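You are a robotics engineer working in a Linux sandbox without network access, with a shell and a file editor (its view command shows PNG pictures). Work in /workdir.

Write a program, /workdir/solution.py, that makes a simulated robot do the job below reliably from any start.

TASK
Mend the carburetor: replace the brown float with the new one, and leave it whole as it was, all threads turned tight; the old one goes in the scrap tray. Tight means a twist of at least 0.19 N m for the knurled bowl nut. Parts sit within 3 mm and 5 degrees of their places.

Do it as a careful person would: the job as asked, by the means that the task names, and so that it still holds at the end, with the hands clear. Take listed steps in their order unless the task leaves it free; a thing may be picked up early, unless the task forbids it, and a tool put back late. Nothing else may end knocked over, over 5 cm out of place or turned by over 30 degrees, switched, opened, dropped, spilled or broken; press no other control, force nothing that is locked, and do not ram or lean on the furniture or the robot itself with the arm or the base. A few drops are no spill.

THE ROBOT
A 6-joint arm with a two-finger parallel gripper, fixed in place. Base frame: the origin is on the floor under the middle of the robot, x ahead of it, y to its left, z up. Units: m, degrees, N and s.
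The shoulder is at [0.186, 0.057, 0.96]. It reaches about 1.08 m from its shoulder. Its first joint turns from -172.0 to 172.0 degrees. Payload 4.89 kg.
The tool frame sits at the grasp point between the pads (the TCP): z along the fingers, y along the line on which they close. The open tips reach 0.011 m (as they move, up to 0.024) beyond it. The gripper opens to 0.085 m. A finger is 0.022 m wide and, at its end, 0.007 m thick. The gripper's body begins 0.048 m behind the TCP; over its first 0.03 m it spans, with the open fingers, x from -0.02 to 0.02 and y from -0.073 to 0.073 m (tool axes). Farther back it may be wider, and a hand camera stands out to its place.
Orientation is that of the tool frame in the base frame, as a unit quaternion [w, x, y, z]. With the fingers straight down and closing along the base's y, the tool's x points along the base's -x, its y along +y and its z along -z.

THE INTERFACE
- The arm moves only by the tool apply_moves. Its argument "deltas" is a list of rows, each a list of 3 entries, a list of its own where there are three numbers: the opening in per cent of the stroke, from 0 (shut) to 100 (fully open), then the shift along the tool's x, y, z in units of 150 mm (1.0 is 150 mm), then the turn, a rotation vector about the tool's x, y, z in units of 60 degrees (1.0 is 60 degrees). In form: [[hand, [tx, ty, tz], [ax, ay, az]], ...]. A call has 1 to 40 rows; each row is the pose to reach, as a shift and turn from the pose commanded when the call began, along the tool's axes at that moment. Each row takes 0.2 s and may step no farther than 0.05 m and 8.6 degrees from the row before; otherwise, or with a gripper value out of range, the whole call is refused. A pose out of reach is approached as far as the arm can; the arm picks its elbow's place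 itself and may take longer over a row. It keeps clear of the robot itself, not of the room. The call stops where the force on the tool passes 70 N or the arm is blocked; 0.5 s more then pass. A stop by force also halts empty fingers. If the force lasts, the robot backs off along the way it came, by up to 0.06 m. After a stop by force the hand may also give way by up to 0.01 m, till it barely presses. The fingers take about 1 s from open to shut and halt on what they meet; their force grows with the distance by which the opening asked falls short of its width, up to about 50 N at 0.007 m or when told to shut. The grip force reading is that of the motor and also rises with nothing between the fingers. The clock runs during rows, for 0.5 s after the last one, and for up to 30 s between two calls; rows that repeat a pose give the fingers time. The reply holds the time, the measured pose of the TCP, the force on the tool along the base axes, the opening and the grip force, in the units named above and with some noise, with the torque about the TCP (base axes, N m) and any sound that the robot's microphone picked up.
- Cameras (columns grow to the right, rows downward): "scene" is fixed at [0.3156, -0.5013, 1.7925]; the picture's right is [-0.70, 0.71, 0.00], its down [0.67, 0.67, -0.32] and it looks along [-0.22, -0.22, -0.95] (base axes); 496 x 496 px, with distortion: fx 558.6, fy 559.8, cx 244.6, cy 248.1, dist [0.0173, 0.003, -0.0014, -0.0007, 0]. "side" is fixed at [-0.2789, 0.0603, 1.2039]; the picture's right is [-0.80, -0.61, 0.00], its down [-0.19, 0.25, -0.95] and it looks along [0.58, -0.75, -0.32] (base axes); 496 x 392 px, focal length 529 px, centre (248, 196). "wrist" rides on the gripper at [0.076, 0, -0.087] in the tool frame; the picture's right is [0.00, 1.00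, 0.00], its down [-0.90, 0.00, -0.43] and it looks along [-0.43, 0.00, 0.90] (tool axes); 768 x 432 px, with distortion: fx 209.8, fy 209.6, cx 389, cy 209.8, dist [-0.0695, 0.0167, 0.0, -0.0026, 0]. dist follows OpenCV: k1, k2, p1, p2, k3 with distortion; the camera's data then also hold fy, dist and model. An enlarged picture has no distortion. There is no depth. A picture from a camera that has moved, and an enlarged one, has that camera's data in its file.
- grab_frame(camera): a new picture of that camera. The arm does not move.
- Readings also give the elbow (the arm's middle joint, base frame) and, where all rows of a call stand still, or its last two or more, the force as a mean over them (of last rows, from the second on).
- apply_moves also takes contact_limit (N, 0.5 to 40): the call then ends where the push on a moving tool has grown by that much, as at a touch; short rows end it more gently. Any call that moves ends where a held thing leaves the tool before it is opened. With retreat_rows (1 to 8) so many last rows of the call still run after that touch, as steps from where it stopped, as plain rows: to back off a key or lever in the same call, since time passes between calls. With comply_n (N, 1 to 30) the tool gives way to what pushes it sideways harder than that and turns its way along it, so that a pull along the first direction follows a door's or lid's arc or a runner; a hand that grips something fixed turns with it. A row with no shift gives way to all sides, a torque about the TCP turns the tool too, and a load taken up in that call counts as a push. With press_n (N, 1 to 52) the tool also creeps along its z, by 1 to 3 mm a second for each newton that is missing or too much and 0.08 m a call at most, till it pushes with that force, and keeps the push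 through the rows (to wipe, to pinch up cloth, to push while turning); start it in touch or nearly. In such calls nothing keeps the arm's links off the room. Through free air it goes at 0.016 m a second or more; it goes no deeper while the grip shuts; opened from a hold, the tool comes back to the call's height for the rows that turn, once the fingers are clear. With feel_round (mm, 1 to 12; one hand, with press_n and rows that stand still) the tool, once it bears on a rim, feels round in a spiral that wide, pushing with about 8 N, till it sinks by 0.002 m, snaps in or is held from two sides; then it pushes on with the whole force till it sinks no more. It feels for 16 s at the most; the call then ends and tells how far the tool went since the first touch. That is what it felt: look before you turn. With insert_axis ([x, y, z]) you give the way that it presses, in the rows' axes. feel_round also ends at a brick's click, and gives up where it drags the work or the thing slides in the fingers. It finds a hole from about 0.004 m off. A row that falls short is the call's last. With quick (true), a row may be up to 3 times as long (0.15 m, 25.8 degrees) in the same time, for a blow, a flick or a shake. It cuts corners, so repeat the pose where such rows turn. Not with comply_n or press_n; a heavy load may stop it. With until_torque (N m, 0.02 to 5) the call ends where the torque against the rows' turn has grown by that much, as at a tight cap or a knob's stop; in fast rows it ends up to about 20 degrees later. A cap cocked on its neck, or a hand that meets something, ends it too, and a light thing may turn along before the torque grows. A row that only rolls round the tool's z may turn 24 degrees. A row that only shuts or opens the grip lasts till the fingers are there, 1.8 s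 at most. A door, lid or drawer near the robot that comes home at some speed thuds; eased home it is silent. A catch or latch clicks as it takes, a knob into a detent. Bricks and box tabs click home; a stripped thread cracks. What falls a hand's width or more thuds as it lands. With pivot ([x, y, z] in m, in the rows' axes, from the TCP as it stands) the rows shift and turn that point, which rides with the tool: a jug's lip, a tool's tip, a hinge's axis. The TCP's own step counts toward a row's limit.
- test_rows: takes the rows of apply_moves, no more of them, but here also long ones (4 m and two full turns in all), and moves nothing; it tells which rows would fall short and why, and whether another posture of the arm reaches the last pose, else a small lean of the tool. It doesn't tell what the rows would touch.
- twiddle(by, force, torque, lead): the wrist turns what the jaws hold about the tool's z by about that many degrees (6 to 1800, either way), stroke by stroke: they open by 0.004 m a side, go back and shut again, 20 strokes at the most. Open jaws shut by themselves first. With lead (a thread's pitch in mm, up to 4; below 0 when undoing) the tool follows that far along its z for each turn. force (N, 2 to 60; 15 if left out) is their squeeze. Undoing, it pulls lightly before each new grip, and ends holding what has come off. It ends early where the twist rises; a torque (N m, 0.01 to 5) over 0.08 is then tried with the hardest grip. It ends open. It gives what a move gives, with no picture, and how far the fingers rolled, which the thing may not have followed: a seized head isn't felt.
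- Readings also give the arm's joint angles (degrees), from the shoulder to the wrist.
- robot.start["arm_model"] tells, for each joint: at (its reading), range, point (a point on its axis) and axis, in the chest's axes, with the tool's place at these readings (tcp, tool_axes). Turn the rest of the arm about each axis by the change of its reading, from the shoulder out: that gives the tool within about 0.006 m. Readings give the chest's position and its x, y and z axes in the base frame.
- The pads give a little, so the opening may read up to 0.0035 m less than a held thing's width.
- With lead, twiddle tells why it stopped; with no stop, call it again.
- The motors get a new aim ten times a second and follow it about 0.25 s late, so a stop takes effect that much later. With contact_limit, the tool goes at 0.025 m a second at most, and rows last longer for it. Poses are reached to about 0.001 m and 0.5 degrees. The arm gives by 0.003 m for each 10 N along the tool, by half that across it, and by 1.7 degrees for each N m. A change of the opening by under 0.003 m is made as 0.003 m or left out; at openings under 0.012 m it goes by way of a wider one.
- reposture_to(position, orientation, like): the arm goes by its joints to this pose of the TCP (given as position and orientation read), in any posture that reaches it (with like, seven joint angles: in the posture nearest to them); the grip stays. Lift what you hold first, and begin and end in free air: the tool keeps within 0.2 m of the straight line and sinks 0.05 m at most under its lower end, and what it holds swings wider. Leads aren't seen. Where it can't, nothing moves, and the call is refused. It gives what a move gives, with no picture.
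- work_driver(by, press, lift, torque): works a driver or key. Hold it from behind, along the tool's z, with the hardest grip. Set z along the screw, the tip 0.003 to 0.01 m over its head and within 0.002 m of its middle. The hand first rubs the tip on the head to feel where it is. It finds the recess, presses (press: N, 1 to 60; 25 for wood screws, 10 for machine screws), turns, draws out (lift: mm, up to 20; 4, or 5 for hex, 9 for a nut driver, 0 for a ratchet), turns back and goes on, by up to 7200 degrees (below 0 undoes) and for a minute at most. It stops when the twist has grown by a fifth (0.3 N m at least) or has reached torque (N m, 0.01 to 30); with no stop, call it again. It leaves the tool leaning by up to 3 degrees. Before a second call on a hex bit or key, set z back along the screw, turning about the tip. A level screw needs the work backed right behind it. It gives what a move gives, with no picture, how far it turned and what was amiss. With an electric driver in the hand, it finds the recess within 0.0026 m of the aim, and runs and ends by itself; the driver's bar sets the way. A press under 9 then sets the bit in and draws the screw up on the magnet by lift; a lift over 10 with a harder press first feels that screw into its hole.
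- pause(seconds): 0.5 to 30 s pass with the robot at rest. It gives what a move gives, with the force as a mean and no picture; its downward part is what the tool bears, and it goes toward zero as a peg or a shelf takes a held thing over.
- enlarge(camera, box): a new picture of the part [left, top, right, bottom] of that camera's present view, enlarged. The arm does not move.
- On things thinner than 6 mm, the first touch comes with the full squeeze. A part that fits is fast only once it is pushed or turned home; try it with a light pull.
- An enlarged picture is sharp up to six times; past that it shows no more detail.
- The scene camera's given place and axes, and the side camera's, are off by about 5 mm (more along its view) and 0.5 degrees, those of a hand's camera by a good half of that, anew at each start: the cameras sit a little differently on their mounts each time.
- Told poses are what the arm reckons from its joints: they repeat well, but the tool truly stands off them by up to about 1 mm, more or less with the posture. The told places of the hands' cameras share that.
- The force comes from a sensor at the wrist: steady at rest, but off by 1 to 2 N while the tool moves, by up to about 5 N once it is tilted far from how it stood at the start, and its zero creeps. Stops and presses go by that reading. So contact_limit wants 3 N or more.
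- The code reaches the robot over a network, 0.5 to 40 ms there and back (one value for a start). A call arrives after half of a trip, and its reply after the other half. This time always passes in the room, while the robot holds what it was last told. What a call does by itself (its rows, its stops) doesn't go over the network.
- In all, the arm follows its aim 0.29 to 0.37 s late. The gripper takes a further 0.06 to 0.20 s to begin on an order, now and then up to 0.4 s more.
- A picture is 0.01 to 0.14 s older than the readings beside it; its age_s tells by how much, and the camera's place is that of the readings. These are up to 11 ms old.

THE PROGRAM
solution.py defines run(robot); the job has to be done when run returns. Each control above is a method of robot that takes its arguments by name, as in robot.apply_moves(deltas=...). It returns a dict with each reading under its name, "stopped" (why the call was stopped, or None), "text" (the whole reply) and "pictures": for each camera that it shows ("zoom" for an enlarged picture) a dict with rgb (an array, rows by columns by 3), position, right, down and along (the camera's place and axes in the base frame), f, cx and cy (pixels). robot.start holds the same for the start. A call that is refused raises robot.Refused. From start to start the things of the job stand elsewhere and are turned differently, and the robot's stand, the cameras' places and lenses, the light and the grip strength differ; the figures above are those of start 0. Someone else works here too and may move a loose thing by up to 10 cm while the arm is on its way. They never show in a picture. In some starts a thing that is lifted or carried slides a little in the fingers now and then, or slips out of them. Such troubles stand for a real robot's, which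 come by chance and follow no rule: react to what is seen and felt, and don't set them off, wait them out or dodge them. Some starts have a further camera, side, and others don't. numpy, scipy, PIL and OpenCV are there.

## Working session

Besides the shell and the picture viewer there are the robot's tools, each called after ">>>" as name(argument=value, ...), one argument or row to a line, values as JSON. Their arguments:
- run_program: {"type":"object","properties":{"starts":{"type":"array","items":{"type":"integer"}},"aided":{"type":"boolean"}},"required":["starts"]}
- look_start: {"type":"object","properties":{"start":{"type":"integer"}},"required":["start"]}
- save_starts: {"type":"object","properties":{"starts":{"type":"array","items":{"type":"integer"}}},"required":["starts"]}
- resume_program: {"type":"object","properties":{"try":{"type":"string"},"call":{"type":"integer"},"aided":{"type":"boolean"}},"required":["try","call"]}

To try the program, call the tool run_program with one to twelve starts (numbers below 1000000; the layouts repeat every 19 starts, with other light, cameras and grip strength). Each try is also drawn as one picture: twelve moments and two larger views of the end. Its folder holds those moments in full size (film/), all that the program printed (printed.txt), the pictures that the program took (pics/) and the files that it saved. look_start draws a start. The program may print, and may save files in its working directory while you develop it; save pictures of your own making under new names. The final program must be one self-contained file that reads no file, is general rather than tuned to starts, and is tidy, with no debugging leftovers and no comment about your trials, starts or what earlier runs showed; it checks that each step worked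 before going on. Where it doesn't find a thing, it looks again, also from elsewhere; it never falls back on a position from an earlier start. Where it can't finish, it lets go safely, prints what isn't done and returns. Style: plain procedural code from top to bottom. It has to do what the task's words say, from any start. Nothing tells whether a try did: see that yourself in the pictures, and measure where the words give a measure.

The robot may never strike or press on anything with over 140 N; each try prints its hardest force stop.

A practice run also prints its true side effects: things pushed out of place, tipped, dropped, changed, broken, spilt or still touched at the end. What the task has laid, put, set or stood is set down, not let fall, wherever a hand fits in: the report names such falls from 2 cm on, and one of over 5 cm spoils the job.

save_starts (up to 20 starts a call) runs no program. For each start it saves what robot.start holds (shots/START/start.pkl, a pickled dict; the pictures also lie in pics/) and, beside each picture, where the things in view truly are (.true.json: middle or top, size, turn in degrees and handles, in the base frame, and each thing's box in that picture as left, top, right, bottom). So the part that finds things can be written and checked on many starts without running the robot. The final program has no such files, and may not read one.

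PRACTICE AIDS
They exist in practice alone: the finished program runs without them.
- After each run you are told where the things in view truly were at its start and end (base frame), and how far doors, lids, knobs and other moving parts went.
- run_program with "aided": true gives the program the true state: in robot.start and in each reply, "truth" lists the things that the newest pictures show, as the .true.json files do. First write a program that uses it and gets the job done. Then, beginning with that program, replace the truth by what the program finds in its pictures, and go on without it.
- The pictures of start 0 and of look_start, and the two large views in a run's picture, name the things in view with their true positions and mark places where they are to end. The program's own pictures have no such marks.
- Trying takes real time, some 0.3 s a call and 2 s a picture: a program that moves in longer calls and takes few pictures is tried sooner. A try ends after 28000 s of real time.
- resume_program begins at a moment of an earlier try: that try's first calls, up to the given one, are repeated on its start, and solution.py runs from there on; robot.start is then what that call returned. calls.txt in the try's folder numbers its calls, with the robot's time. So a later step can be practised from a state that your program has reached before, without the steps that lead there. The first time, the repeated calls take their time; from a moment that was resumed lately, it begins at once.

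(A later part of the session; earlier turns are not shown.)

```bash
cd /workdir && echo == 14; sed -n '/dropped bowl nut row 5 from .-0.8/,$p' runs/022_start14/out.txt | grep -E "< hover|enlarge|accept" | head -12 | cut -c1-170; echo == 15; grep -n "KEY" runs/022_start15/out.txt | grep -v "measure off\|slipped\|no hover" | cut -c1-170 | head -50; echo; for p in "bowl nut" "sealing washer" "float bowl" "brown float" "new float"; do echo $p $(grep -h -B8 "< take $p True" runs/02[12]*/out.txt | grep -A3 "apply_moves {} 2" | grep -o "finger_gap: [0-9.]*" | cut -d' ' -f2 | sort -n | awk '{a[NR]=$1} END{print NR, a[1],a[2],a[int(NR*0.1)],a[int(NR/2)],a[int(NR*0.9)],a[NR-1],a[NR]}'); done
```

```text
== 14
[425 842.7]     < hover  
[429 846.5]       < hover  lean 0 then 0 yaw 0 cost 0.0 point [-20.0, -875.5, 860.8]
[431 846.5]       enlarge wrist pic 137
[434 850.4]       < hover  lean 0 then 0 yaw 0 cost 0.0 point [-20.0, -875.5, 860.8]
[436 850.4]       enlarge wrist pic 140
[454 859.0]       < hover  lean 6 then 6 yaw -30 cost 3.6 point [-65.0, -914.5, 747.8]
[456 859.0]       enlarge wrist pic 146
[458 864.6]       < hover  lean -6 then -6 yaw 90 cost 4.8 point [22.0, -878.5, 747.8]
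[460 864.6]       enlarge wrist pic 148
[462 869.5]       < hover  lean 0 then 0 yaw 75 cost 1.5 point [-59.0, -860.5, 747.8]
[464 869.5]       enlarge wrist pic 150
[467 876.7]       < hover  lean 0 then 0 yaw 0 cost 0.0 point [-194.0, -845.5, 747.8]
== 15
108:[52 263.9]       KEY apply_moves heard: thud
113:[55 266.4]       KEY dropped bowl nut row 2 from [-93.3, -36.8, 7.7] to [-50.0, -7.5, -56.2] tilt 156 fresh True
156:[74 279.5] KEY recovered bowl nut in 50 calls
200:[91 297.4]       KEY dropped sealing washer row 1 from [-63.0, -32.8, 62.8] to [-16.0, -7.5, 32.8] tilt 0 fresh True
244:[110 312.9]   KEY not taken sealing washer 0.0277
267:[120 321.5]   KEY not taken sealing washer 0.0277
339:[147 346.2] KEY recovered sealing washer in 73 calls
384:[165 365.3]       KEY dropped float bowl row 0 from [-55.7, -7.4, 95.3] to [-8.0, -1.5, 32.8] tilt 32 fresh True
465:[196 404.3] KEY recovered float bowl in 49 calls
518:[218 428.9]       KEY dropped brown float row 9 from [-62.2, 191.1, 3.2] to [-52.0, 156.5, -54.2] tilt 0 fresh True
561:[236 449.7]   KEY not taken brown float 0.0547
592:[250 465.6]   KEY not taken brown float 0.0547
623:[264 482.2]   KEY not taken brown float 0.0547
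654:[278 499.5]   KEY not taken brown float 0.0544
737:[311 542.2] KEY recovered brown float in 115 calls
780:[327 567.8]       KEY dropped new float row 1 from [-126.9, 56.3, 2.5] to [-127.0, 63.5, -58.2] tilt 0 fresh True
811:[338 582.2]   KEY not taken new float 0.0544
888:[369 616.1] KEY recovered new float in 58 calls
933:[387 640.9]       KEY dropped float bowl row 8 from [0.3, 0.1, 93.9] to [-13.0, -2.5, 28.8] tilt 33 fresh True
1068:[438 715.1] KEY recovered float bowl in 69 calls
1111:[454 735.4]       KEY dropped sealing washer row 1 from [-97.2, -48.4, -0.6] to [-98.0, -49.5, -67.2] tilt 0 fresh True
1182:[479 763.0] KEY recovered sealing washer in 41 calls
1205:[488 777.4]   KEY not taken bowl nut 0.04
1229:[498 792.6]   KEY not taken bowl nut 0.04
1260:[509 808.5]   KEY not taken bowl nut 0.04
1283:[518 821.7]   KEY not taken bowl nut 0.04
1328:[541 845.7]   KEY not taken bowl nut 0.04
1359:[552 861.3]   KEY not taken bowl nut 0.04
1390:[563 877.9]   KEY not taken bowl nut 0.04
1647:[705 1013.8]   KEY not taken bowl nut 0.04
1692:[728 1038.8]   KEY not taken bowl nut 0.04
1723:[739 1055.0]   KEY not taken bowl nut 0.04
1754:[750 1071.4]   KEY not taken bowl nut 0.04
1798:[772 1093.7]   KEY not taken bowl nut 0.04
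1831:[787 1113.0]   KEY not taken bowl nut 0.04
1862:[798 1128.7]   KEY not taken bowl nut 0.04
1893:[809 1145.3]   KEY not taken bowl nut 0.04
1916:[818 1158.4]   KEY not taken bowl nut 0.04
1918:[818 1158.4] KEY Stopped: the bowl nut did not get to its place. Not done: close the carburetor, tighten the bowl nut.

bowl nut 69 0.0148 0.015 0.0239 0.0241 0.0249 0.0249 0.0249
sealing washer 44 0.0167 0.0168 0.0168 0.0176 0.0179 0.018 0.0181
float bowl 62 0.0311 0.0504 0.0505 0.0512 0.0515 0.0517 0.0517
brown float 39 0.02 0.02 0.0384 0.0395 0.04 0.0418 0.042
new float 27 0.0387 0.0387 0.0387 0.0393 0.04 0.04 0.0401
```

```bash
cd /workdir && wc -l dev/main.py && sed -n 1,420p dev/main.py
```

```text
1212 dev/main.py
"""Replace the brown float of a carburetor with the new one.

The nut, the washer and the bowl are taken off and parked on the bench, the brown float is set in
the scrap tray, and the new float, the bowl, the washer and the nut go on again. All of these parts
are round: each is found by its colour and measured by fitting its rims to an enlarged picture.
A part's place is the middle of its foot; the carburetor's is the middle of the deck that bears the bowl.
"""
import itertools
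from types import SimpleNamespace

import cv2
import numpy as np
from scipy.spatial.transform import Rotation

MM = 0.001
UP = np.array([0.0, 0.0, 1.0])

# Colours: the lowest and the highest greenness, warmth and lightness, against those of the bench.
BENCH = ((-0.08, -0.28, -9), (0.15, 0.3, 9))
BRASS = ((-0.06, 0.5, -9), (0.25, 2.0, 9))
BROWN = ((-0.33, 0.55, -9), (-0.02, 1.6, 0.15))
RED = ((-2.0, 0.5, -9), (-0.35, 3.0, 9))
BLACK = ((-0.33, -0.2, -9), (-0.09, 0.4, -0.4))
WHITE = ((-0.3, -0.15, 0.1), (-0.09, 0.38, 9))

# Half sections in mm: radius, and height over the part's foot.
NUT = [(3.2, 0), (7.4, 0), (7.4, 5.8), (11.7, 5.8), (12.37, 6.25), (12.37, 14.3), (11.9, 15), (3.25, 14.75)]
WASHER = [(3.38, 0.28), (9.03, 0.28), (9.03, 2.79), (3.38, 2.79)]
BOWL = [(24, 0), (26.55, 0), (26.55, 2), (25.4, 3.4), (25.4, 28.3), (22.5, 32), (6.5, 31.9), (5.45, 36.3),
        (3.5, 36.4), (3.5, 30), (21.5, 30), (24, 27.5)]
FLOAT = [(6.63, 0), (18, 0), (20.1, 2), (20.1, 18), (18.05, 20.1), (7.5, 20.2), (6.63, 19)]
BODY = [(0, -6), (28.5, -6), (28.5, -1.4), (27.5, -0.5), (27.5, 0), (3, 0), (3, 49), (2.05, 50.4), (0, 50.4)]

DECK_HEIGHT = 0.068         # over the bench
NUT_HOME = 0.039            # the foot of the tight nut, over the deck
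NUT_TOP = 0.054             # over the deck
TRAVEL_HEIGHT = 0.102       # of the TCP, over the deck
LOOSE_HEIGHT = 0.034        # what the loose things on the bench stand at the most
TRAY_RIM, TRAY_FLOOR = 0.030, 0.004
TRAY_SIZE = np.array([0.13, 0.10])
TIGHT, AIMED_TWIST = 0.19, 0.30     # N m
TIPPED = 7                  # degrees of tilt

STROKE = 0.085
SWING_AXIS = np.array([0.06, 0.0, 0.0])
LEANS = (0, 6, 12, 18, 24, 30, -6, -12, -18, -24)
CELL, CELLS = 0.003, 321    # the map of the bench round the carburetor


class Stuck(Exception):
    """The job cannot go on."""


# ---------------------------------------------------------------- geometry

def unit(vector):
    return vector / np.linalg.norm(vector, axis=-1, keepdims=True)


def turn(rotation_vector):
    return Rotation.from_rotvec(rotation_vector).as_matrix()


def at_level(point, z):
    return np.array([point[0], point[1], z])


def apart(a, b):
    """The distance in plan."""
    return np.linalg.norm((a - b)[..., :2], axis=-1)


def bearing(point):
    return np.arctan2(point[1] - SWING_AXIS[1], point[0] - SWING_AXIS[0])


def heading(angle):
    return np.array([np.cos(angle), np.sin(angle), 0.0])


def tool_axes(point, yaw=0.0, lean=0.0):
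    """Fingers down over a point, the camera toward the robot; then leant outward and turned (degrees)."""
    leant = turn([0, -np.radians(lean), 0]) @ np.diag([-1.0, 1.0, -1.0])
    return turn(UP * (bearing(point) + np.radians(yaw))) @ leant


def lean_of(upward):
    """The hand's lean at which this direction of the tool frame points up."""
    return np.degrees(np.arctan2(-upward[0], -upward[2]))


def yaw_and_lean(point, axes):
    yaw = np.degrees(np.arctan2(-axes[0, 1], axes[1, 1]) - bearing(point))
    return np.array([(yaw + 180) % 360 - 180, lean_of(UP @ axes)])


def frame_of(axis):
    """Three axes as columns, the given one last."""
    x = unit(np.cross(np.eye(3)[np.argmin(abs(axis))], axis))
    return np.stack([x, np.cross(axis, x), axis], 1)


def circle(count):
    angles = np.linspace(0, 2 * np.pi, count, endpoint=False)
    return np.stack([np.cos(angles), np.sin(angles), 0 * angles], 1)


def hand_boxes(gap):
    """Opposite corners, in the tool frame, of boxes that enclose the gripper at this opening."""
    half = gap / 2
    tip = np.interp(gap, [0.025, 0.04, 0.052, 0.066, 0.085], [0.024, 0.0228, 0.021, 0.018, 0.011])
    boxes = [((-0.038, -0.038, -0.15), (0.038, 0.038, -0.072)), ((-0.02, -0.045, -0.08), (0.02, 0.045, -0.046))]
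    for side in (-1, 1):
        boxes += [((-0.0115, side * (half - 0.0003), tip - 0.04), (0.0115, side * (half + 0.007), tip + 0.0005)),
                  ((-0.011, side * half, tip - 0.04), (0.011, side * (half + 0.015), tip - 0.005)),
                  ((-0.015, side * half, -0.05), (0.015, side * (half + 0.03), tip - 0.034)),
                  ((-0.02, side * (half - 0.001), -0.08), (0.02, side * (0.058 + 0.4 * half), tip - 0.05))]
    return boxes


# ---------------------------------------------------------------- pictures

def make_view(picture):
    """A picture with its camera; `free` marks the pixels that the hand does not cover."""
    free = np.zeros(picture['rgb'].shape[:2], np.uint8)
    free[3:-3, 3:-3] = 1
    return dict(rgb=picture['rgb'], free=free, edges={}, origin=np.array(picture['position'], float),
                axes=np.array([picture['right'], picture['down'], picture['along']], float),
                focal=np.array([picture['f'], picture.get('fy', picture['f'])], float),
                centre=np.array([picture['cx'], picture['cy']], float),
                distortion=np.array(picture.get('dist', np.zeros(5)), float))


def remounted(view, error):
    """The view with its camera shifted and turned along its own axes."""
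    return dict(view, origin=view['origin'] + error[:3] @ view['axes'], axes=turn(error[3:]) @ view['axes'])


def project(view, points):
    local = (points - view['origin']) @ view['axes'].T
    depth = np.maximum(local[..., 2], 0.005)
    x, y = local[..., 0] / depth, local[..., 1] / depth
    if view['distortion'].any():
        k1, k2, p1, p2, k3 = view['distortion']
        r2 = x * x + y * y
        radial = 1 + r2 * (k1 + r2 * (k2 + r2 * k3))
        x, y = (x * radial + 2 * p1 * x * y + p2 * (r2 + 2 * x * x),
                y * radial + 2 * p2 * x * y + p1 * (r2 + 2 * y * y))
    return np.clip(np.stack([x, y], -1) * view['focal'] + view['centre'], -20000, 20000)


def ray(view, pixel):
    flat = ((np.array(pixel) - view['centre']) / view['focal']).reshape(1, 1, 2)
    return unit(np.append(cv2.undistortPoints(flat, np.eye(3), view['distortion']), 1) @ view['axes'])


def pixels_per_metre(view, point):
    return view['focal'][0] / np.linalg.norm(point - view['origin'])


def sample(image, pixels):
    flat = pixels.reshape(-1, pixels.shape[-2], 2).astype(np.float32)
    return cv2.remap(image, flat, None, cv2.INTER_LINEAR).reshape(pixels.shape[:-1] + image.shape[2:])


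def read_picture(job, camera, picture):
    """A view with the camera's known error taken out and its colours measured against the bench."""
    view = make_view(picture)
    if camera == 'wrist':
        view = remounted(view, job.mount_error)
        for low, high in hand_boxes(job.gap):
            corners = job.place + np.array(list(itertools.product(*zip(low, high)))) @ job.axes.T
            cv2.fillConvexPoly(view['free'], cv2.convexHull(project(view, corners).astype(np.int32)), 0)
    logs = np.log(cv2.GaussianBlur(view['rgb'].astype(np.float32), (0, 0), 0.7) + 4)
    tints = logs @ np.float32([[-0.5, 1, 1 / 3], [1, 0, 1 / 3], [-0.5, -1, 1 / 3]])
    green = (tints[..., 0] > 0.09) & (abs(tints[..., 1] + 0.05) < 0.33)
    if green.mean() > 0.05:
        job.bench_tint[camera] = np.median(tints[green], 0)
    view['tints'] = tints - job.bench_tint.get(camera, np.float32([0.19, -0.05, 4.5]))
    return view


def look(job, camera):
    return read_picture(job, camera, job.robot.grab_frame(camera=camera)['pictures'][camera])


def look_closely(job, camera, point, radius):
    """An enlarged view that takes in a ball round the point."""
    lens = job.lenses[camera]
    if camera == 'wrist':
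        lens = dict(lens, origin=job.place + job.axes @ lens['origin'], axes=lens['axes'] @ job.axes.T)
    size = np.array(lens['rgb'].shape[1::-1])
    half = size * np.clip(radius * pixels_per_metre(lens, point) / size[1], 1 / 12, 1 / 4)
    middle = np.clip(project(lens, point), half, size - half)
    box = [int(edge) for edge in (*(middle - half), *(middle + half))]
    return read_picture(job, camera, job.robot.enlarge(camera=camera, box=box)['pictures']['zoom'])


def colour_mask(view, colour):
    low, high = colour
    return ((view['tints'] > low) & (view['tints'] < high)).all(2).astype(np.float32) * view['free']


# ---------------------------------------------------------------- fitting round shapes

def make_shape(sections, rims, walls=()):
    """A body of revolution: its solid on a 0.1 mm grid, and the edges that show in pictures.

    These are its circular rims and, where the sight grazes them, its cylindrical walls.
    """
    solid = np.zeros((1500, 400), np.uint8)
    for section in sections:
        cv2.fillPoly(solid, [np.round(np.array(section) * 10 + [0, 750]).astype(np.int32)], 1)
    edges = []
    for radius, z in rims:
        ring = circle(int(24 + 3 * radius))
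        edges.append([(ring * radius + UP * z) * MM, np.cross(UP, ring), 0 * ring])
    for radius, low, high in walls:
        ring = circle(72)
        edges += [[(ring * radius + UP * z) * MM, 0 * ring + UP, ring] for z in np.arange(low + 0.7, high, 1.4)]
    points, tangents, wall_normals = np.concatenate(edges, 1)
    return dict(solid=cv2.erode(solid, np.ones((5, 5), np.uint8)), points=points, tangents=tangents,
                wall_normals=wall_normals)


def visible_rims(shape, view, foot, axis):
    """The edge points that the camera sees, from the foot, and their normals in the picture."""
    frame = frame_of(axis)
    toward_eye = unit((view['origin'] - foot) @ frame - shape['points'])
    edge = abs((shape['wall_normals'] * toward_eye).sum(1)) < 0.044 * np.linalg.norm(toward_eye[:, :2], axis=1)
    sight = shape['points'][edge, None] + toward_eye[edge, None] * np.arange(0.4, 70, 0.8)[:, None] * MM
    cells = np.stack([np.hypot(sight[..., 0], sight[..., 1]) * 1e4, sight[..., 2] * 1e4 + 750], -1)
    points, tangents = shape['points'][edge] @ frame.T, shape['tangents'][edge] @ frame.T
    pixels = project(view, foot + points)
    seen = ~sample(shape['solid'], cells).any(1) & (sample(view['free'], pixels) > 0)
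    along = unit((project(view, foot + points + 0.1 * MM * tangents) - pixels)[seen])
    return points[seen], along @ [[0, 1], [-1, 0]]


def edge_strength(view, blur, pixels, normals):
    """The contrast across the given normals, in all colours together."""
    if blur not in view['edges']:
        image = cv2.GaussianBlur(np.log(view['rgb'].astype(np.float32) + 25), (0, 0), blur)
        gx, gy = (cv2.Sobel(image, cv2.CV_32F, *order) * (0.31 * blur) for order in ((1, 0), (0, 1)))
        view['edges'][blur] = np.dstack([(gx * gx).mean(2), (gx * gy).mean(2), (gy * gy).mean(2)])
    tensor, nx, ny = sample(view['edges'][blur], pixels), normals[..., 0], normals[..., 1]
    return np.sqrt(np.maximum(tensor[..., 0] * nx * nx + 2 * tensor[..., 1] * nx * ny + tensor[..., 2] * ny * ny, 0))


def nearest_edges(view, points, normals, width):
    """How far along its normal the likeliest edge lies from each point, and how clear that edge is."""
    steps = np.linspace(-width, width, 41)
    across = normals[:, None] * steps[:, None] * pixels_per_metre(view, points.mean(0))
    strength = edge_strength(view, 1.5, project(view, points)[:, None] + across, normals[:, None])
    strength = cv2.GaussianBlur(strength.astype(np.float32), (3, 3), 0)
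    inner = strength[:, 1:-1]
    peaks = (inner > strength[:, :-2]) & (inner >= strength[:, 2:])
    best = (peaks * inner / (inner + 0.1) * np.exp(-1.5 * (steps[1:-1] / width) ** 2)).argmax(1) + 1
    before, top, after = (strength[np.arange(len(points)), best + k] for k in (-1, 0, 1))
    fraction = np.clip((before - after) / (2 * (before - 2 * top + after) - 1e-9), -0.5, 0.5)
    return steps[best] + fraction * (steps[1] - steps[0]), peaks.any(1) * np.clip((top - 0.02) / 0.08, 0, 1)


def refine(shape, views, foot, axis, leeway):
    """Draw the rims onto the edges of the views.

    `leeway` tells how far the foot (3), the axis (3) and the camera's mount (6) may be expected to
    be off; zeros hold them. The quality is the share of the visible rims that lies on edges.
    """
    leeway = np.pad(leeway, (0, 12 - len(leeway)))
    loose, change = np.flatnonzero(leeway), np.zeros(12)
    for width in np.array([1.5] * (3 if leeway[3] else 1) + [1.0, 0.7, 0.5, 0.5]) * MM:
        matrix, pull = np.eye(len(loose)), -change[loose] / leeway[loose]
        place, hits, count = foot + change[:3], 0.0, 0
        for given in views:
            view = remounted(given, change[6:])
            points, normals = visible_rims(shape, view, place, turn(change[3:6]) @ axis)
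            if len(points) < 12:
                continue
            offsets, weights = nearest_edges(view, place + points, normals, width)
            hits, count = hits + weights[abs(offsets) < 0.25 * MM].sum(), count + len(points)
            pixels, slopes = project(view, place + points), []
            for step in 0.01 * np.diag(leeway)[loose]:
                moved = project(remounted(given, (change + step)[6:]), place + step[:3] + points @ turn(step[3:6]).T)
                slopes.append(100 * ((moved - pixels) * normals).sum(1))
            slopes = np.array(slopes) / pixels_per_metre(view, place + points.mean(0))
            weights = weights / (1 + (offsets / (0.3 * width)) ** 2) / (0.4 * MM) ** 2
            matrix += (slopes * weights) @ slopes.T
            pull += (slopes * weights) @ offsets
        change[loose] += np.linalg.solve(matrix, pull) * leeway[loose]
    return SimpleNamespace(foot=foot + change[:3], axis=turn(change[3:6]) @ axis, mount_error=change[6:],
                           quality=hits / max(count, 40))


def try_places(shape, view, foot, axis, across, deep):
    """Up to three places, from a grid across and along the line of sight, at which the rims lie best on edges."""
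    points, normals = visible_rims(shape, view, foot, axis)
    if len(points) < 12:
        return
    line = foot + points.mean(0) - view['origin']
    distance, step = np.linalg.norm(line), max(0.5 * MM, across / 10)
    sideways = np.arange(-across, across + step / 2, step)
    depths = np.linspace(-deep, deep, 2 * int(deep / (0.022 * distance)) + 1)
    grid = np.array(list(itertools.product(sideways, sideways, depths)))
    feet = foot + grid @ frame_of(unit(line)).T
    blur = max(1.5, round(0.5 * step * view['focal'][0] / distance))
    strength = edge_strength(view, blur, project(view, feet[:, None] + points[::2]), normals[::2])
    merit = (strength / (strength + 0.15)).mean(1)
    for _ in range(3):
        best = merit.argmax()
        yield SimpleNamespace(foot=feet[best], axis=axis, merit=merit[best])
        merit[np.linalg.norm((grid - grid[best]) * [1, 1, 0.2], axis=1) < 2.2 * step] = 0


def fit(shape, view, foot, across, deep, axis=UP):
    """The best fit within `across` of the foot sideways and `deep` along the line of sight.

    An axis that is not plumb is fitted as well.
    """
    leeway = np.repeat([0.03 * np.linalg.norm(foot - view['origin']), 0.17 * (abs(axis[2]) < 0.999)], 3)
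    fits = [refine(shape, [view], start.foot, axis, leeway)
            for start in try_places(shape, view, foot, axis, across, deep)]
    return max(fits, key=lambda found: found.quality, default=SimpleNamespace(foot=foot, axis=axis, quality=0.0))


def along_sight(view, foot, middle, z):
    """Where the foot of a thing, seen with this foot and middle, is if it lies on level z."""
    line = middle - view['origin']
    return foot + line * (z - foot[2]) / line[2]


# ---------------------------------------------------------------- the parts

def make_part(name, colour, section, tilts, face, seat, hold, opening, squeeze):
    """`tilts` are those at which it can lie, in degrees. The rest is in mm: `face` is a ring on the part's
    top, `seat` the height over the deck at which it is set on the stud, `hold` that of the TCP over its
    foot; the fingers go from `opening` to `squeeze` on it, and bear on its longest wall, about its waist."""
    radius, height = np.max(section, 0) * MM
    walls = [(r, low, high) for (r, low), (upper_r, high) in zip(section, section[1:]) if r == upper_r and high > low]
    _, low, high = max(walls, key=lambda wall: wall[2] - wall[1])
    return SimpleNamespace(name=name, colour=colour, shape=make_shape([section], section, walls), tilts=tilts,
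                           hull=np.vstack([(circle(24) * r + UP * z) * MM for r, z in section]),
                           face=circle(36) * face[0] * MM + UP * face[1] * MM, radius=radius, height=height,
                           waist=(low + high) / 2 * MM, seat=seat * MM, hold=hold * MM, opening=opening * MM,
                           squeeze=squeeze * MM, place=None, axis=UP, failed_grips=[])


def make_parts():
    return (make_part('bowl nut', BLACK, NUT, (0, 20, 50, 90, 180), (8, 15), 45, 28, 40, 20),
            make_part('sealing washer', RED, WASHER, (0, 25), (6.5, 3), 36, 21.5, 28, 13.5),
            make_part('float bowl', BRASS, BOWL, (0, 15, 35, 90, 166, 180), (18, 32), 0, 31, 66, 47),
            make_part('brown float', BROWN, FLOAT, (0, 15, 35, 60, 90), (13, 20), 4, 28, 54, 36),
            make_part('new float', WHITE, FLOAT, (0, 15, 35, 60, 90), (13, 20), 4, 28, 54, 36))


def make_carburetor():
    nut = [(radius, z + NUT_HOME / MM) for radius, z in NUT]
    return make_shape([nut, BOWL, BODY], nut[4:] + BOWL[1:6] + BODY[1:4] + BODY[7:8])


def tilt_of(axis):
    return np.degrees(np.arccos(np.clip(axis[2], -1, 1)))


def foot_height(part, tilt):
    """How high over the ground the part's foot is when it lies at this tilt."""
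    return max(-(part.hull @ turn([0, np.radians(tilt), 0])[2]).min(), 0.0)


def ground_under(part):
    """The point of the ground under the part's middle."""
    return at_level(part.place + part.axis * part.height / 2, part.place[2] - foot_height(part, tilt_of(part.axis)))


def has_colour(view, part, foot, axis=UP):
    """Whether the part's colour shows on its top or, where it is tipped, round its waist."""
    ring = part.face if tilt_of(axis) < 45 else part.face * [1, 1, 0] + UP * part.waist
    pixels = project(view, foot + ring @ frame_of(axis).T)
    return sample(colour_mask(view, part.colour), pixels).sum() > 0.4 * max(sample(view['free'], pixels).sum(), 12)


def match_outline(view, likeness, part, ground, tilt, angle):
    """Slide the outline of the part, lying tilted toward this angle, over a quarter-size map of its colour."""
    axis = turn(np.radians(tilt) * heading(np.radians(angle))) @ UP
    foot = at_level(ground - axis * part.waist, ground[2] + foot_height(part, tilt))
    pixels = project(view, foot + part.hull @ frame_of(axis).T) / 4
    corner = pixels.min(0)
    pattern = np.zeros(np.int32(pixels.max(0) - corner + 2)[::-1], np.float32)
    cv2.fillConvexPoly(pattern, cv2.convexHull(np.int32((pixels - corner) * 8)), 1, shift=3)
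    merits = cv2.filter2D(likeness, -1, pattern, anchor=(0, 0), borderType=cv2.BORDER_CONSTANT)
    _, merit, _, best = cv2.minMaxLoc(merits)
    shift = 4 * (best - corner) / view['focal'] * ((foot - view['origin']) @ view['axes'][2])
    return SimpleNamespace(merit=merit, foot=foot + shift @ view['axes'][:2], axis=axis)


def fit_any_way(view, part, ground):
    """The best fit among the ways in which the part can lie near a point of the ground and fill its outline.

    Lying flat is favoured, and most so upside down, where more of the rims are faint.
    """
    fits = [fit(part.shape, view, ground, 0.008, 0.012)]
    tilts = [tilt for tilt in part.tilts if tilt % 180 == 0 or fits[0].quality < 0.7]
    likeness = 2 * colour_mask(view, part.colour) - view['free']
    likeness = cv2.resize(likeness, None, fx=0.25, fy=0.25, interpolation=cv2.INTER_AREA)
    ways = [match_outline(view, likeness, part, ground, tilt, angle)
            for tilt in tilts for angle in (range(0, 360, 3) if tilt % 180 else [0])]
    least = 0.6 * max(way.merit for way in ways)
    starts = [start for way in ways if way.merit > least
              for start in itertools.islice(try_places(part.shape, view, way.foot, way.axis, 0.003, 0), 1)]
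    chosen = [start for start in starts if abs(start.axis[2]) == 1]
    for start in sorted(starts, key=lambda start: -start.merit):
        if len(chosen) < 7 and all(start.axis @ other.axis < 0.995 for other in chosen):
            chosen.append(start)
    fits += [fit(part.shape, view, start.foot, 0.003, 0.012, start.axis) for start in chosen]
    return max(fits, key=lambda found: found.quality + {0: 0.1, 180: 0.2}.get(tilt_of(found.axis), 0))


def on_stud(job, place):
    return apart(place, job.deck) < 0.004
```

```bash
cd /workdir && sed -n 420,830p dev/main.py
```

```text
# ---------------------------------------------------------------- the map of the bench

def map_points(job, height):
    """The middles of the map's cells, so high over the bench."""
    y, x = (np.mgrid[:CELLS, :CELLS] - CELLS // 2) * CELL
    return np.dstack([job.deck[0] + x, job.deck[1] + y, np.full_like(x, job.bench + height)])


def map_cells(job, points):
    return (points - job.deck)[..., :2] / CELL + CELLS // 2


def disc(radius):
    size = 2 * int(round(radius / CELL)) + 1
    return cv2.getStructuringElement(cv2.MORPH_ELLIPSE, (size, size))


def note_bench(job, view):
    """Enter in the map where this view shows bare bench and where it does not."""
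    points = map_points(job, 0)
    pixels = project(view, points)
    steep = apart(points, view['origin']) < 1.3 * (view['origin'][2] - job.bench)
    seen = steep & (sample(view['free'], pixels) > 0)
    job.bare[seen] = sample(colour_mask(view, BENCH), pixels)[seen] > 0.5


def bench_heights(job, without=None):
    """How high the things on the bench may stand: a broad thing is taken to rise steeply from its edge."""
    points = map_points(job, 0)
    _, patches, sizes, _ = cv2.connectedComponentsWithStats(job.bare, connectivity=4)
    bare = (patches > 0) & (sizes[patches, cv2.CC_STAT_AREA] * CELL ** 2 > 0.005)
    covered = cv2.morphologyEx(np.uint8(~bare), cv2.MORPH_OPEN, disc(CELL))
    if without:
        reach = without.radius + 0.008 if tilt_of(without.axis) < TIPPED else without.radius + without.height / 2
        covered[apart(points, ground_under(without)) < reach] = 0
    depth = cv2.distanceTransform(covered, cv2.DIST_L2, 5) * CELL
    broad = cv2.distanceTransform(np.uint8(depth < 0.085), cv2.DIST_L2, 5) * CELL < 0.11
    heights = covered * np.where(broad, np.minimum(0.03 + 2.2 * depth, 0.28), LOOSE_HEIGHT)
    if job.tray:
        heights[in_tray(job, points, 0)] = 0
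    from_stud = apart(points, job.deck)
    heights[from_stud < 0.05] = DECK_HEIGHT
    heights[from_stud < 0.028] = DECK_HEIGHT + NUT_TOP
    return np.float32(heights)


def in_tray(job, points, margin):
    return (abs((points - job.tray.place) @ job.tray.sides.T) < TRAY_SIZE / 2 - 0.007 - margin).all(-1)


def best_places(job, merit, least, spacing):
    """The places on the bench with the highest merit, each some way from those before it."""
    points, merit = map_points(job, 0), merit.copy()
    while merit.max() > least:
        place = points[np.unravel_index(merit.argmax(), merit.shape)]
        yield place
        merit[apart(points, place) < spacing] = least


def spot_part(job, view, part, clearly, near=None):
    """Up to three places at which the view shows something of the part's colour and size, clearly or at all."""
    points = map_points(job, 0.7 * part.height)
    tinted, bench = (sample(colour_mask(view, colour), project(view, points)) for colour in (part.colour, BENCH))
    radius = np.hypot(*np.mgrid[-16:17, -16:17]) * CELL
    inside, around = (np.float32(ring / ring.sum())
                      for ring in (radius < part.radius, abs(radius - part.radius - 0.012) < 0.004))
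    likeness = cv2.filter2D(tinted, -1, inside - around)
    merit = likeness + 0.5 * cv2.filter2D(bench, -1, around)
    merit[(likeness < 0.3) | (merit < 1.05 * clearly) | (bench_heights(job) > DECK_HEIGHT + 0.02)] = 0
    if near is not None:
        merit = merit - apart(points, near)
    return list(itertools.islice(best_places(job, merit, 0.3, 0.025), 3))


def spot_tray(job, view):
    """The red rectangle of the tray's size, which may be partly hidden, and the directions of its sides."""
    points = map_points(job, TRAY_RIM)
    redness = sample(2 * colour_mask(view, RED) - view['free'], project(view, points))
    y, x = np.mgrid[-34:35, -34:35] * CELL
    tray, best = None, 0.3
    for angle in np.radians(np.arange(0, 180, 5)):
        sides = np.array([heading(angle), heading(angle + np.pi / 2)])
        beyond = (abs(np.dstack([x, y]) @ sides[:, :2].T) - TRAY_SIZE / 2).max(2)
        pattern = np.float32(2 * (beyond < 0) - (beyond < 0.012))
        likeness = cv2.filter2D(redness, -1, pattern / abs(pattern).sum(), borderType=cv2.BORDER_CONSTANT)
        if likeness.max() > best:
            best, middle = likeness.max(), points[np.unravel_index(likeness.argmax(), likeness.shape)]
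            tray = SimpleNamespace(place=at_level(middle, job.bench + TRAY_FLOOR), sides=sides)
    return tray


# ---------------------------------------------------------------- the arm

def note(job, reply):
    w, x, y, z = reply['orientation']
    job.place, job.axes = np.array(reply['position'], float), Rotation.from_quat([x, y, z, w]).as_matrix()
    job.gap, job.force, job.twist = reply['finger_gap'], np.array(reply['wrist_force']), reply['moment'][2]


def trust_readings(job, share=1.0):
    """Bring the pose that the arm is believed to aim at toward the measured one."""
    job.aim_place = job.aim_place + share * (job.place - job.aim_place)
    job.aim_axes = turn(share * Rotation.from_matrix(job.axes @ job.aim_axes.T).as_rotvec()) @ job.aim_axes


def changes_along(job, poses):
    """The shifts (m) and the turns (degrees, running on past half a turn) to these poses, along the tool's axes."""
    changes = [np.zeros(6)]
    for place, axes in poses:
        rotation = Rotation.from_matrix(job.aim_axes.T @ axes).as_rotvec(degrees=True)
        if np.linalg.norm(rotation - changes[-1][3:]) > 200:
            rotation = rotation - 360 * unit(rotation)
        changes.append(np.concatenate([(place - job.aim_place) @ job.aim_axes, rotation]))
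    return changes


def make_row(job, change):
    return [float(100 * job.opening / STROKE), (change[:3] / 0.15).tolist(), (change[3:] / 60).tolist()]


def follow(job, poses, touch=None):
    """Move through poses, with `touch` only until the push has grown by so many N; tell if it got to the last."""
    step = touch * 0.7 * MM if touch else 0.035 if job.held else 0.045
    changes, rows = changes_along(job, poses), []
    for start, end in zip(changes, changes[1:]):
        count = max(np.linalg.norm((end - start)[:3]) / step, np.linalg.norm((end - start)[3:]) / 8)
        rows += [make_row(job, change) for change in np.linspace(start, end, int(min(count, 38)) + 2)[1:]]
    if len(rows) > 39:
        return follow(job, poses[:len(poses) // 2], touch) and follow(job, poses[len(poses) // 2:], touch)
    reply = job.robot.apply_moves(deltas=rows + rows[-1:], **({'contact_limit': touch} if touch else {}))
    note(job, reply)
    way = poses[-1][0] - job.aim_place
    if not reply['stopped'] and 'out of reach' not in reply['text']:
        job.aim_place, job.aim_axes = poses[-1]
        trust_readings(job, 0 if touch or not way.any() else 0.3)
        return True
    if "on the row's line" in reply['text'] and way.any():
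        job.aim_place = job.aim_place + unit(way) * ((job.place - job.aim_place) @ unit(way))
    else:
        trust_readings(job)
    if 'left the tool' in reply['text']:
        lose(job)
    return False


def move(job, place=None, axes=None, opening=None, touch=None):
    """Move in a straight line; what is not given stays as it is."""
    job.opening = job.opening if opening is None else opening
    return follow(job, [(job.aim_place if place is None else place, job.aim_axes if axes is None else axes)], touch)


def lower(job, place):
    """Go down to a place, the last stretch gently, and stop at a touch; tell if it got there."""
    if job.aim_place[2] > place[2] + 0.05 and not move(job, place + UP * 0.035, touch=8):
        return False
    return move(job, place, touch=4)


def hand_points(gap):
    """Points all over the gripper and its camera, in the tool frame."""
    boxes = hand_boxes(gap) + [((0.06, -0.016, -0.115), (0.1, 0.016, -0.08))]
    return np.vstack([list(itertools.product(*np.linspace(low, high, 4).T)) for low, high in boxes])


def safe_levels(job, poses):
    """How high the TCP goes across at these poses: over everything, or with a part no higher than it has to."""
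    top = job.deck[2] + TRAVEL_HEIGHT
    if not job.held:
        return np.full(len(poses), top)
    heights = np.maximum(cv2.dilate(bench_heights(job), disc(0.009)), LOOSE_HEIGHT)
    load = np.vstack([hand_points(job.gap), job.held.offset + job.held.part.hull @ frame_of(job.held.axis).T])
    needed = [(sample(heights, map_cells(job, place + load @ axes.T)) - load @ axes[2]).max() for place, axes in poses]
    return np.minimum(job.bench + np.array(needed) + 0.009, top)


def rise(job):
    """Go straight up to a safe level; where the robot's body is in the way, right the empty hand and reach out."""
    empty, top = not job.held, at_level(job.aim_place, safe_levels(job, [(job.aim_place, job.aim_axes)])[0])
    if job.aim_place[2] > top[2] - 0.003 or move(job, top):
        return True
    yaw, _ = yaw_and_lean(top, job.aim_axes)
    return empty and any(move(job, top + out * heading(bearing(top)), tool_axes(top, yaw)) for out in (0, 0.04, -0.04))


def routes(start, end, steps):
    """Ways across, in at least so many short steps: straight, or swinging round before or after reaching out."""
    swing = (bearing(end) - bearing(start) + np.pi) % (2 * np.pi) - np.pi
    angles = bearing(start) + np.linspace(0, swing, 2 + int(abs(swing) / 0.2))
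    arcs = [[at_level(SWING_AXIS + apart(point, SWING_AXIS) * heading(angle), point[2]) for angle in angles]
            for point in (start, end)]
    for corners in ([start, end], arcs[0] + [end], [start] + arcs[1]):
        lengths = np.cumsum([0, *np.linalg.norm(np.diff(corners, axis=0), axis=1)])
        stops = np.linspace(0, lengths[-1], int(np.clip(lengths[-1] / 0.02, steps, 24)) + 2)[1:]
        yield np.transpose([np.interp(stops, lengths, values) for values in np.transpose(corners)])


def plan(job, place, axes, below=None):
    """Poses that lead to this one, if the arm can also reach a little way round it and the place below.

    With a part in the hand they keep to the safe levels instead of the given height.
    """
    first, last = yaw_and_lean(job.aim_place, job.aim_axes), yaw_and_lean(place, axes)
    end = at_level(place, job.aim_place[2]) if job.held else place
    for route in routes(job.aim_place, end, np.linalg.norm(last - first) / 8):
        angles = np.linspace(first, last, len(route) + 1)[1:]
        turns = [tool_axes(point, yaw, lean) for point, (yaw, lean) in zip(route, angles)]
        if job.held:
            levels = safe_levels(job, list(zip(route, turns)))
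            route[:, 2] = [(levels - 1.4 * apart(route, point)).max() for point in route]
        spare = [place + 0.01 * heading(bearing(place) + angle) for angle in np.radians([0, 120, 240])]
        poses, beyond = list(zip(route, turns)), spare + ([] if below is None else [route[-1], below])
        changes = changes_along(job, poses + [(point, axes) for point in beyond])
        verdict = job.robot.test_rows(deltas=[make_row(job, change) for change in changes[1:]])['text']
        if 'short by' not in verdict:
            return poses if job.held else poses[::-2][::-1]
        if 'body' not in verdict:
            break
    return None


def travel(job, place, axes):
    """Rise and go across to a pose in free air; tell if it got there."""
    poses = rise(job) and plan(job, place, axes)
    return bool(poses) and follow(job, poses)


def clash(job, heights, pose, gap):
    """How deep the hand and the arm's wrist would reach into the things on the bench; nearness counts a little."""
    left = heading(bearing(pose.place) + np.pi / 2)
    wrist = pose.place - 0.242 * pose.axes[:, 2]
    inner_wrist = wrist + 0.1 * unit(np.cross(left, pose.axes[:, 2]))
    joints = np.vstack([middle + 0.05 * circle(8) - 0.06 * UP for middle in (wrist, inner_wrist, inner_wrist - 0.127 * left)])
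    hand = pose.place + hand_points(gap) @ pose.axes.T
    total = 0.0
    for points, grown, weight in ((hand, heights[0], 1.0), (hand, heights[1], 0.2), (joints, heights[2], 0.5)):
        depths = sample(grown, map_cells(job, points)) - np.maximum(points[:, 2] - job.bench, 0)
        total += weight * max(depths.max(), 0)
    return total


def hand_poses(point, offset, leans=LEANS, best_yaw=0):
    """Poses that put a point at `offset` in the tool frame, each with a cost for the hand's turn and lean."""
    for yaw, lean in itertools.product(range(-90, 91, 15), leans):
        axes = tool_axes(point, yaw, lean)
        yield SimpleNamespace(place=point - axes @ offset, axes=axes, upward=UP @ axes, point=point,
                              cost=(0.02 * abs(abs(yaw) - best_yaw) + 0.5 * abs(lean)) * MM)


def hover(job, poses, gap, without=None):
    """Go over the best of the poses by its cost and the room that it leaves; returns it, or None where that failed."""
    if not rise(job):
        return None
    heights = bench_heights(job, without)
    heights = [cv2.dilate(heights, disc(margin)) for margin in (0.003, 0.012)] + [np.minimum(heights, 0.19)]
    refused = []
    for pose in sorted(poses, key=lambda pose: pose.cost + (not on_stud(job, pose.point)) * clash(job, heights, pose, gap)):
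        wrist = pose.place - 0.242 * pose.axes[:, 2]
        if all(np.linalg.norm(wrist - other) > 0.012 for other in refused):
            way = plan(job, at_level(pose.place, job.deck[2] + TRAVEL_HEIGHT), pose.axes, below=pose.place)
            if way:
                return pose if follow(job, way) else None
            refused.append(wrist)
    return None


def wrist_views(job, point):
    """Wide views of the wrist camera: toward a point, and then from ever other places round it."""
    outward, left = heading(bearing(point)), heading(bearing(point) + np.pi / 2)
    for back, aside in ((0.1, 0), (0.1, 0.1), (0.1, -0.1), (0.22, 0.1), (0.1, 0.25), (0.1, -0.25), (0.22, -0.1)):
        place = at_level(point - back * outward + aside * left, job.deck[2] + TRAVEL_HEIGHT + 0.12)
        if travel(job, place, tool_axes(place)):
            yield look(job, 'wrist')


def search_views(job, point):
    """Views in which to seek something: from where the arm is, then from elsewhere and with the scene camera."""
    for view in itertools.chain([look(job, 'wrist')], wrist_views(job, point)):
        note_bench(job, view)
        yield view
        yield look(job, 'scene')


# ---------------------------------------------------------------- finding the carburetor

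def spot_carburetor(job, camera, view):
    """The deck's place, if one of the brass things that stand free on the bench proves to be the carburetor."""
    bench, guesses = colour_mask(view, BENCH), []
    brass = cv2.morphologyEx(np.uint8(colour_mask(view, BRASS)), cv2.MORPH_OPEN, np.ones((2, 2), np.uint8))
    for outline in cv2.findContours(brass, cv2.RETR_EXTERNAL, cv2.CHAIN_APPROX_NONE)[0]:
        middle, radius = cv2.minEnclosingCircle(outline)
        if radius > 6:
            bench_round = sample(bench, middle + 2.8 * radius * circle(48)[:, :2]).mean()
            guesses.append((bench_round, view['origin'] + ray(view, middle) * view['focal'][0] * 0.027 / radius))
    for _, bowl in sorted(guesses, key=lambda guess: -guess[0])[:4]:
        close = look_closely(job, camera, bowl, 0.05)
        found = fit(job.carburetor, close, bowl - UP * 0.022, 0.012, 0.25 * np.linalg.norm(bowl - view['origin']))
        if found.quality > 0.4 and has_colour(close, job.nut, found.foot + UP * NUT_HOME):
            return found.foot
    return None


def find_carburetor(job):
    """Find it roughly, swinging the arm out of the way where need be; returns the view that shows it."""
    start = job.aim_place
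    for swing in (0, 0.5, -0.5, 1.0, -1.0):
        place = SWING_AXIS + turn(UP * swing) @ (start - SWING_AXIS)
        poses = swing and plan(job, place, tool_axes(place))
        if not swing or poses and follow(job, poses):
            for camera in ('scene', 'wrist'):
                view = look(job, camera)
                job.deck = spot_carburetor(job, camera, view)
                if job.deck is not None:
                    return view
    raise Stuck('the carburetor was not found')


def view_carburetor(job, across, deep):
    view = look_closely(job, 'wrist', job.deck + UP * 0.035, 0.03 + across)
    return view, fit(job.carburetor, view, job.deck, across, deep)


def approach_carburetor(job):
    """Come over the nut by two ever nearer looks, and take its height by a touch; returns a wide view."""
    for wide in wrist_views(job, job.deck):
        _, found = view_carburetor(job, 0.02, 0.04)
        if found.quality > 0.4:
            break
    else:
        raise Stuck('the wrist camera does not see the carburetor')
    job.deck = found.foot
    if not travel(job, job.deck + UP * (TRAVEL_HEIGHT + 0.015), tool_axes(job.deck)):
        raise Stuck('the carburetor is out of reach')
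    _, found = view_carburetor(job, 0.012, 0.018)
    job.deck = found.foot
    move(job, at_level(job.deck, job.aim_place[2]), opening=0.012)
    move(job)
    tips_on_nut = job.deck + UP * (NUT_TOP + 0.024)
    if found.quality < 0.4 or move(job, tips_on_nut - UP * 0.02, touch=4) or job.place[2] > tips_on_nut[2] + 0.02:
        raise Stuck('the top of the nut was not felt')
    job.deck = at_level(job.deck, job.place[2] - NUT_TOP - 0.024)
    job.bench = job.deck[2] - DECK_HEIGHT
    return wide


def calibrate(job):
    """Look at the carburetor with the hand turned three ways: that gives its place and the camera's error."""
    views, feet, wide = [], [], []
    rise(job)
    for yaw, height in ((-70, 0), (70, 0), (0, 0.04), (0, 0)):
        if move(job, job.deck + UP * (TRAVEL_HEIGHT + height), tool_axes(job.deck, yaw), opening=STROKE):
            view, found = view_carburetor(job, 0.01, 0.015)
            if found.quality > 0.4:
                views.append(view)
                feet.append(found.foot)
            if not height:
                wide.append(look(job, 'wrist'))
    if len(views) < 3:
        raise Stuck('the carburetor could not be measured')
    matrix = np.vstack([np.hstack([np.eye(3)[:, :2], -view['axes'].T]) for view in views])
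    first = np.linalg.lstsq(matrix, np.concatenate(feet - job.deck), rcond=None)[0]
    rough_error = np.concatenate([first[2:], np.zeros(3)])
    found = refine(job.carburetor, [remounted(view, rough_error) for view in views], job.deck + at_level(first, 0),
                   UP, [0.003, 0.003, 0, 0, 0, 0, 0.003, 0.003, 0.003, 0.005, 0.005, 0.005])
    if found.quality < 0.4:
        raise Stuck('the views of the carburetor do not agree')
    job.deck, job.mount_error = found.foot, rough_error + found.mount_error
    return wide


def survey(job):
    """Measure the carburetor and map the bench round it."""
    first = find_carburetor(job)
    rough_deck = job.deck
    wide = [approach_carburetor(job)] + calibrate(job)
    first['origin'] = first['origin'] + job.deck - along_sight(first, rough_deck, rough_deck + UP * NUT_HOME, job.deck[2])
    bare = job.bare.copy()
    for view in [first] + [remounted(view, job.mount_error) for view in wide]:
        note_bench(job, view)
        bare |= job.bare
    job.bare = bare
    return first


# ---------------------------------------------------------------- finding and taking a part

def accept(job, part, view, found):
    """Note how the part lies, if the fit is a good one; the stud or the ground settles its distance."""
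    if found.quality < 0.45:
        return False
    part.place, part.axis = found.foot, UP if tilt_of(found.axis) < TIPPED else found.axis
    middle, ground = found.foot + part.axis * 0.75 * part.height, ground_under(part)
    if on_stud(job, ground) and abs(part.axis[2]) == 1:
        line = middle - view['origin']
        slide = (job.deck - found.foot)[:2] @ line[:2] / (line[:2] @ line[:2])
        part.place = at_level(job.deck, found.foot[2] + slide * line[2])
    elif ground[2] < job.bench + 0.008:
        floor = job.bench + (TRAY_FLOOR if job.tray and in_tray(job, ground, 0) else 0)
        part.place = along_sight(view, found.foot, middle, found.foot[2] + floor - ground[2])
    return True


def look_at_part(job, part, foot, axis, margin):
    return look_closely(job, 'wrist', foot + axis * part.height / 2, part.radius + part.height / 4 + margin)


def measure(job, part, across):
    """Measure the part anew near its place; returns the fit, or None where it is not there."""
    view = look_at_part(job, part, part.place, part.axis, across + 0.002)
    found = fit(part.shape, view, part.place, across, 0.012, part.axis)
```

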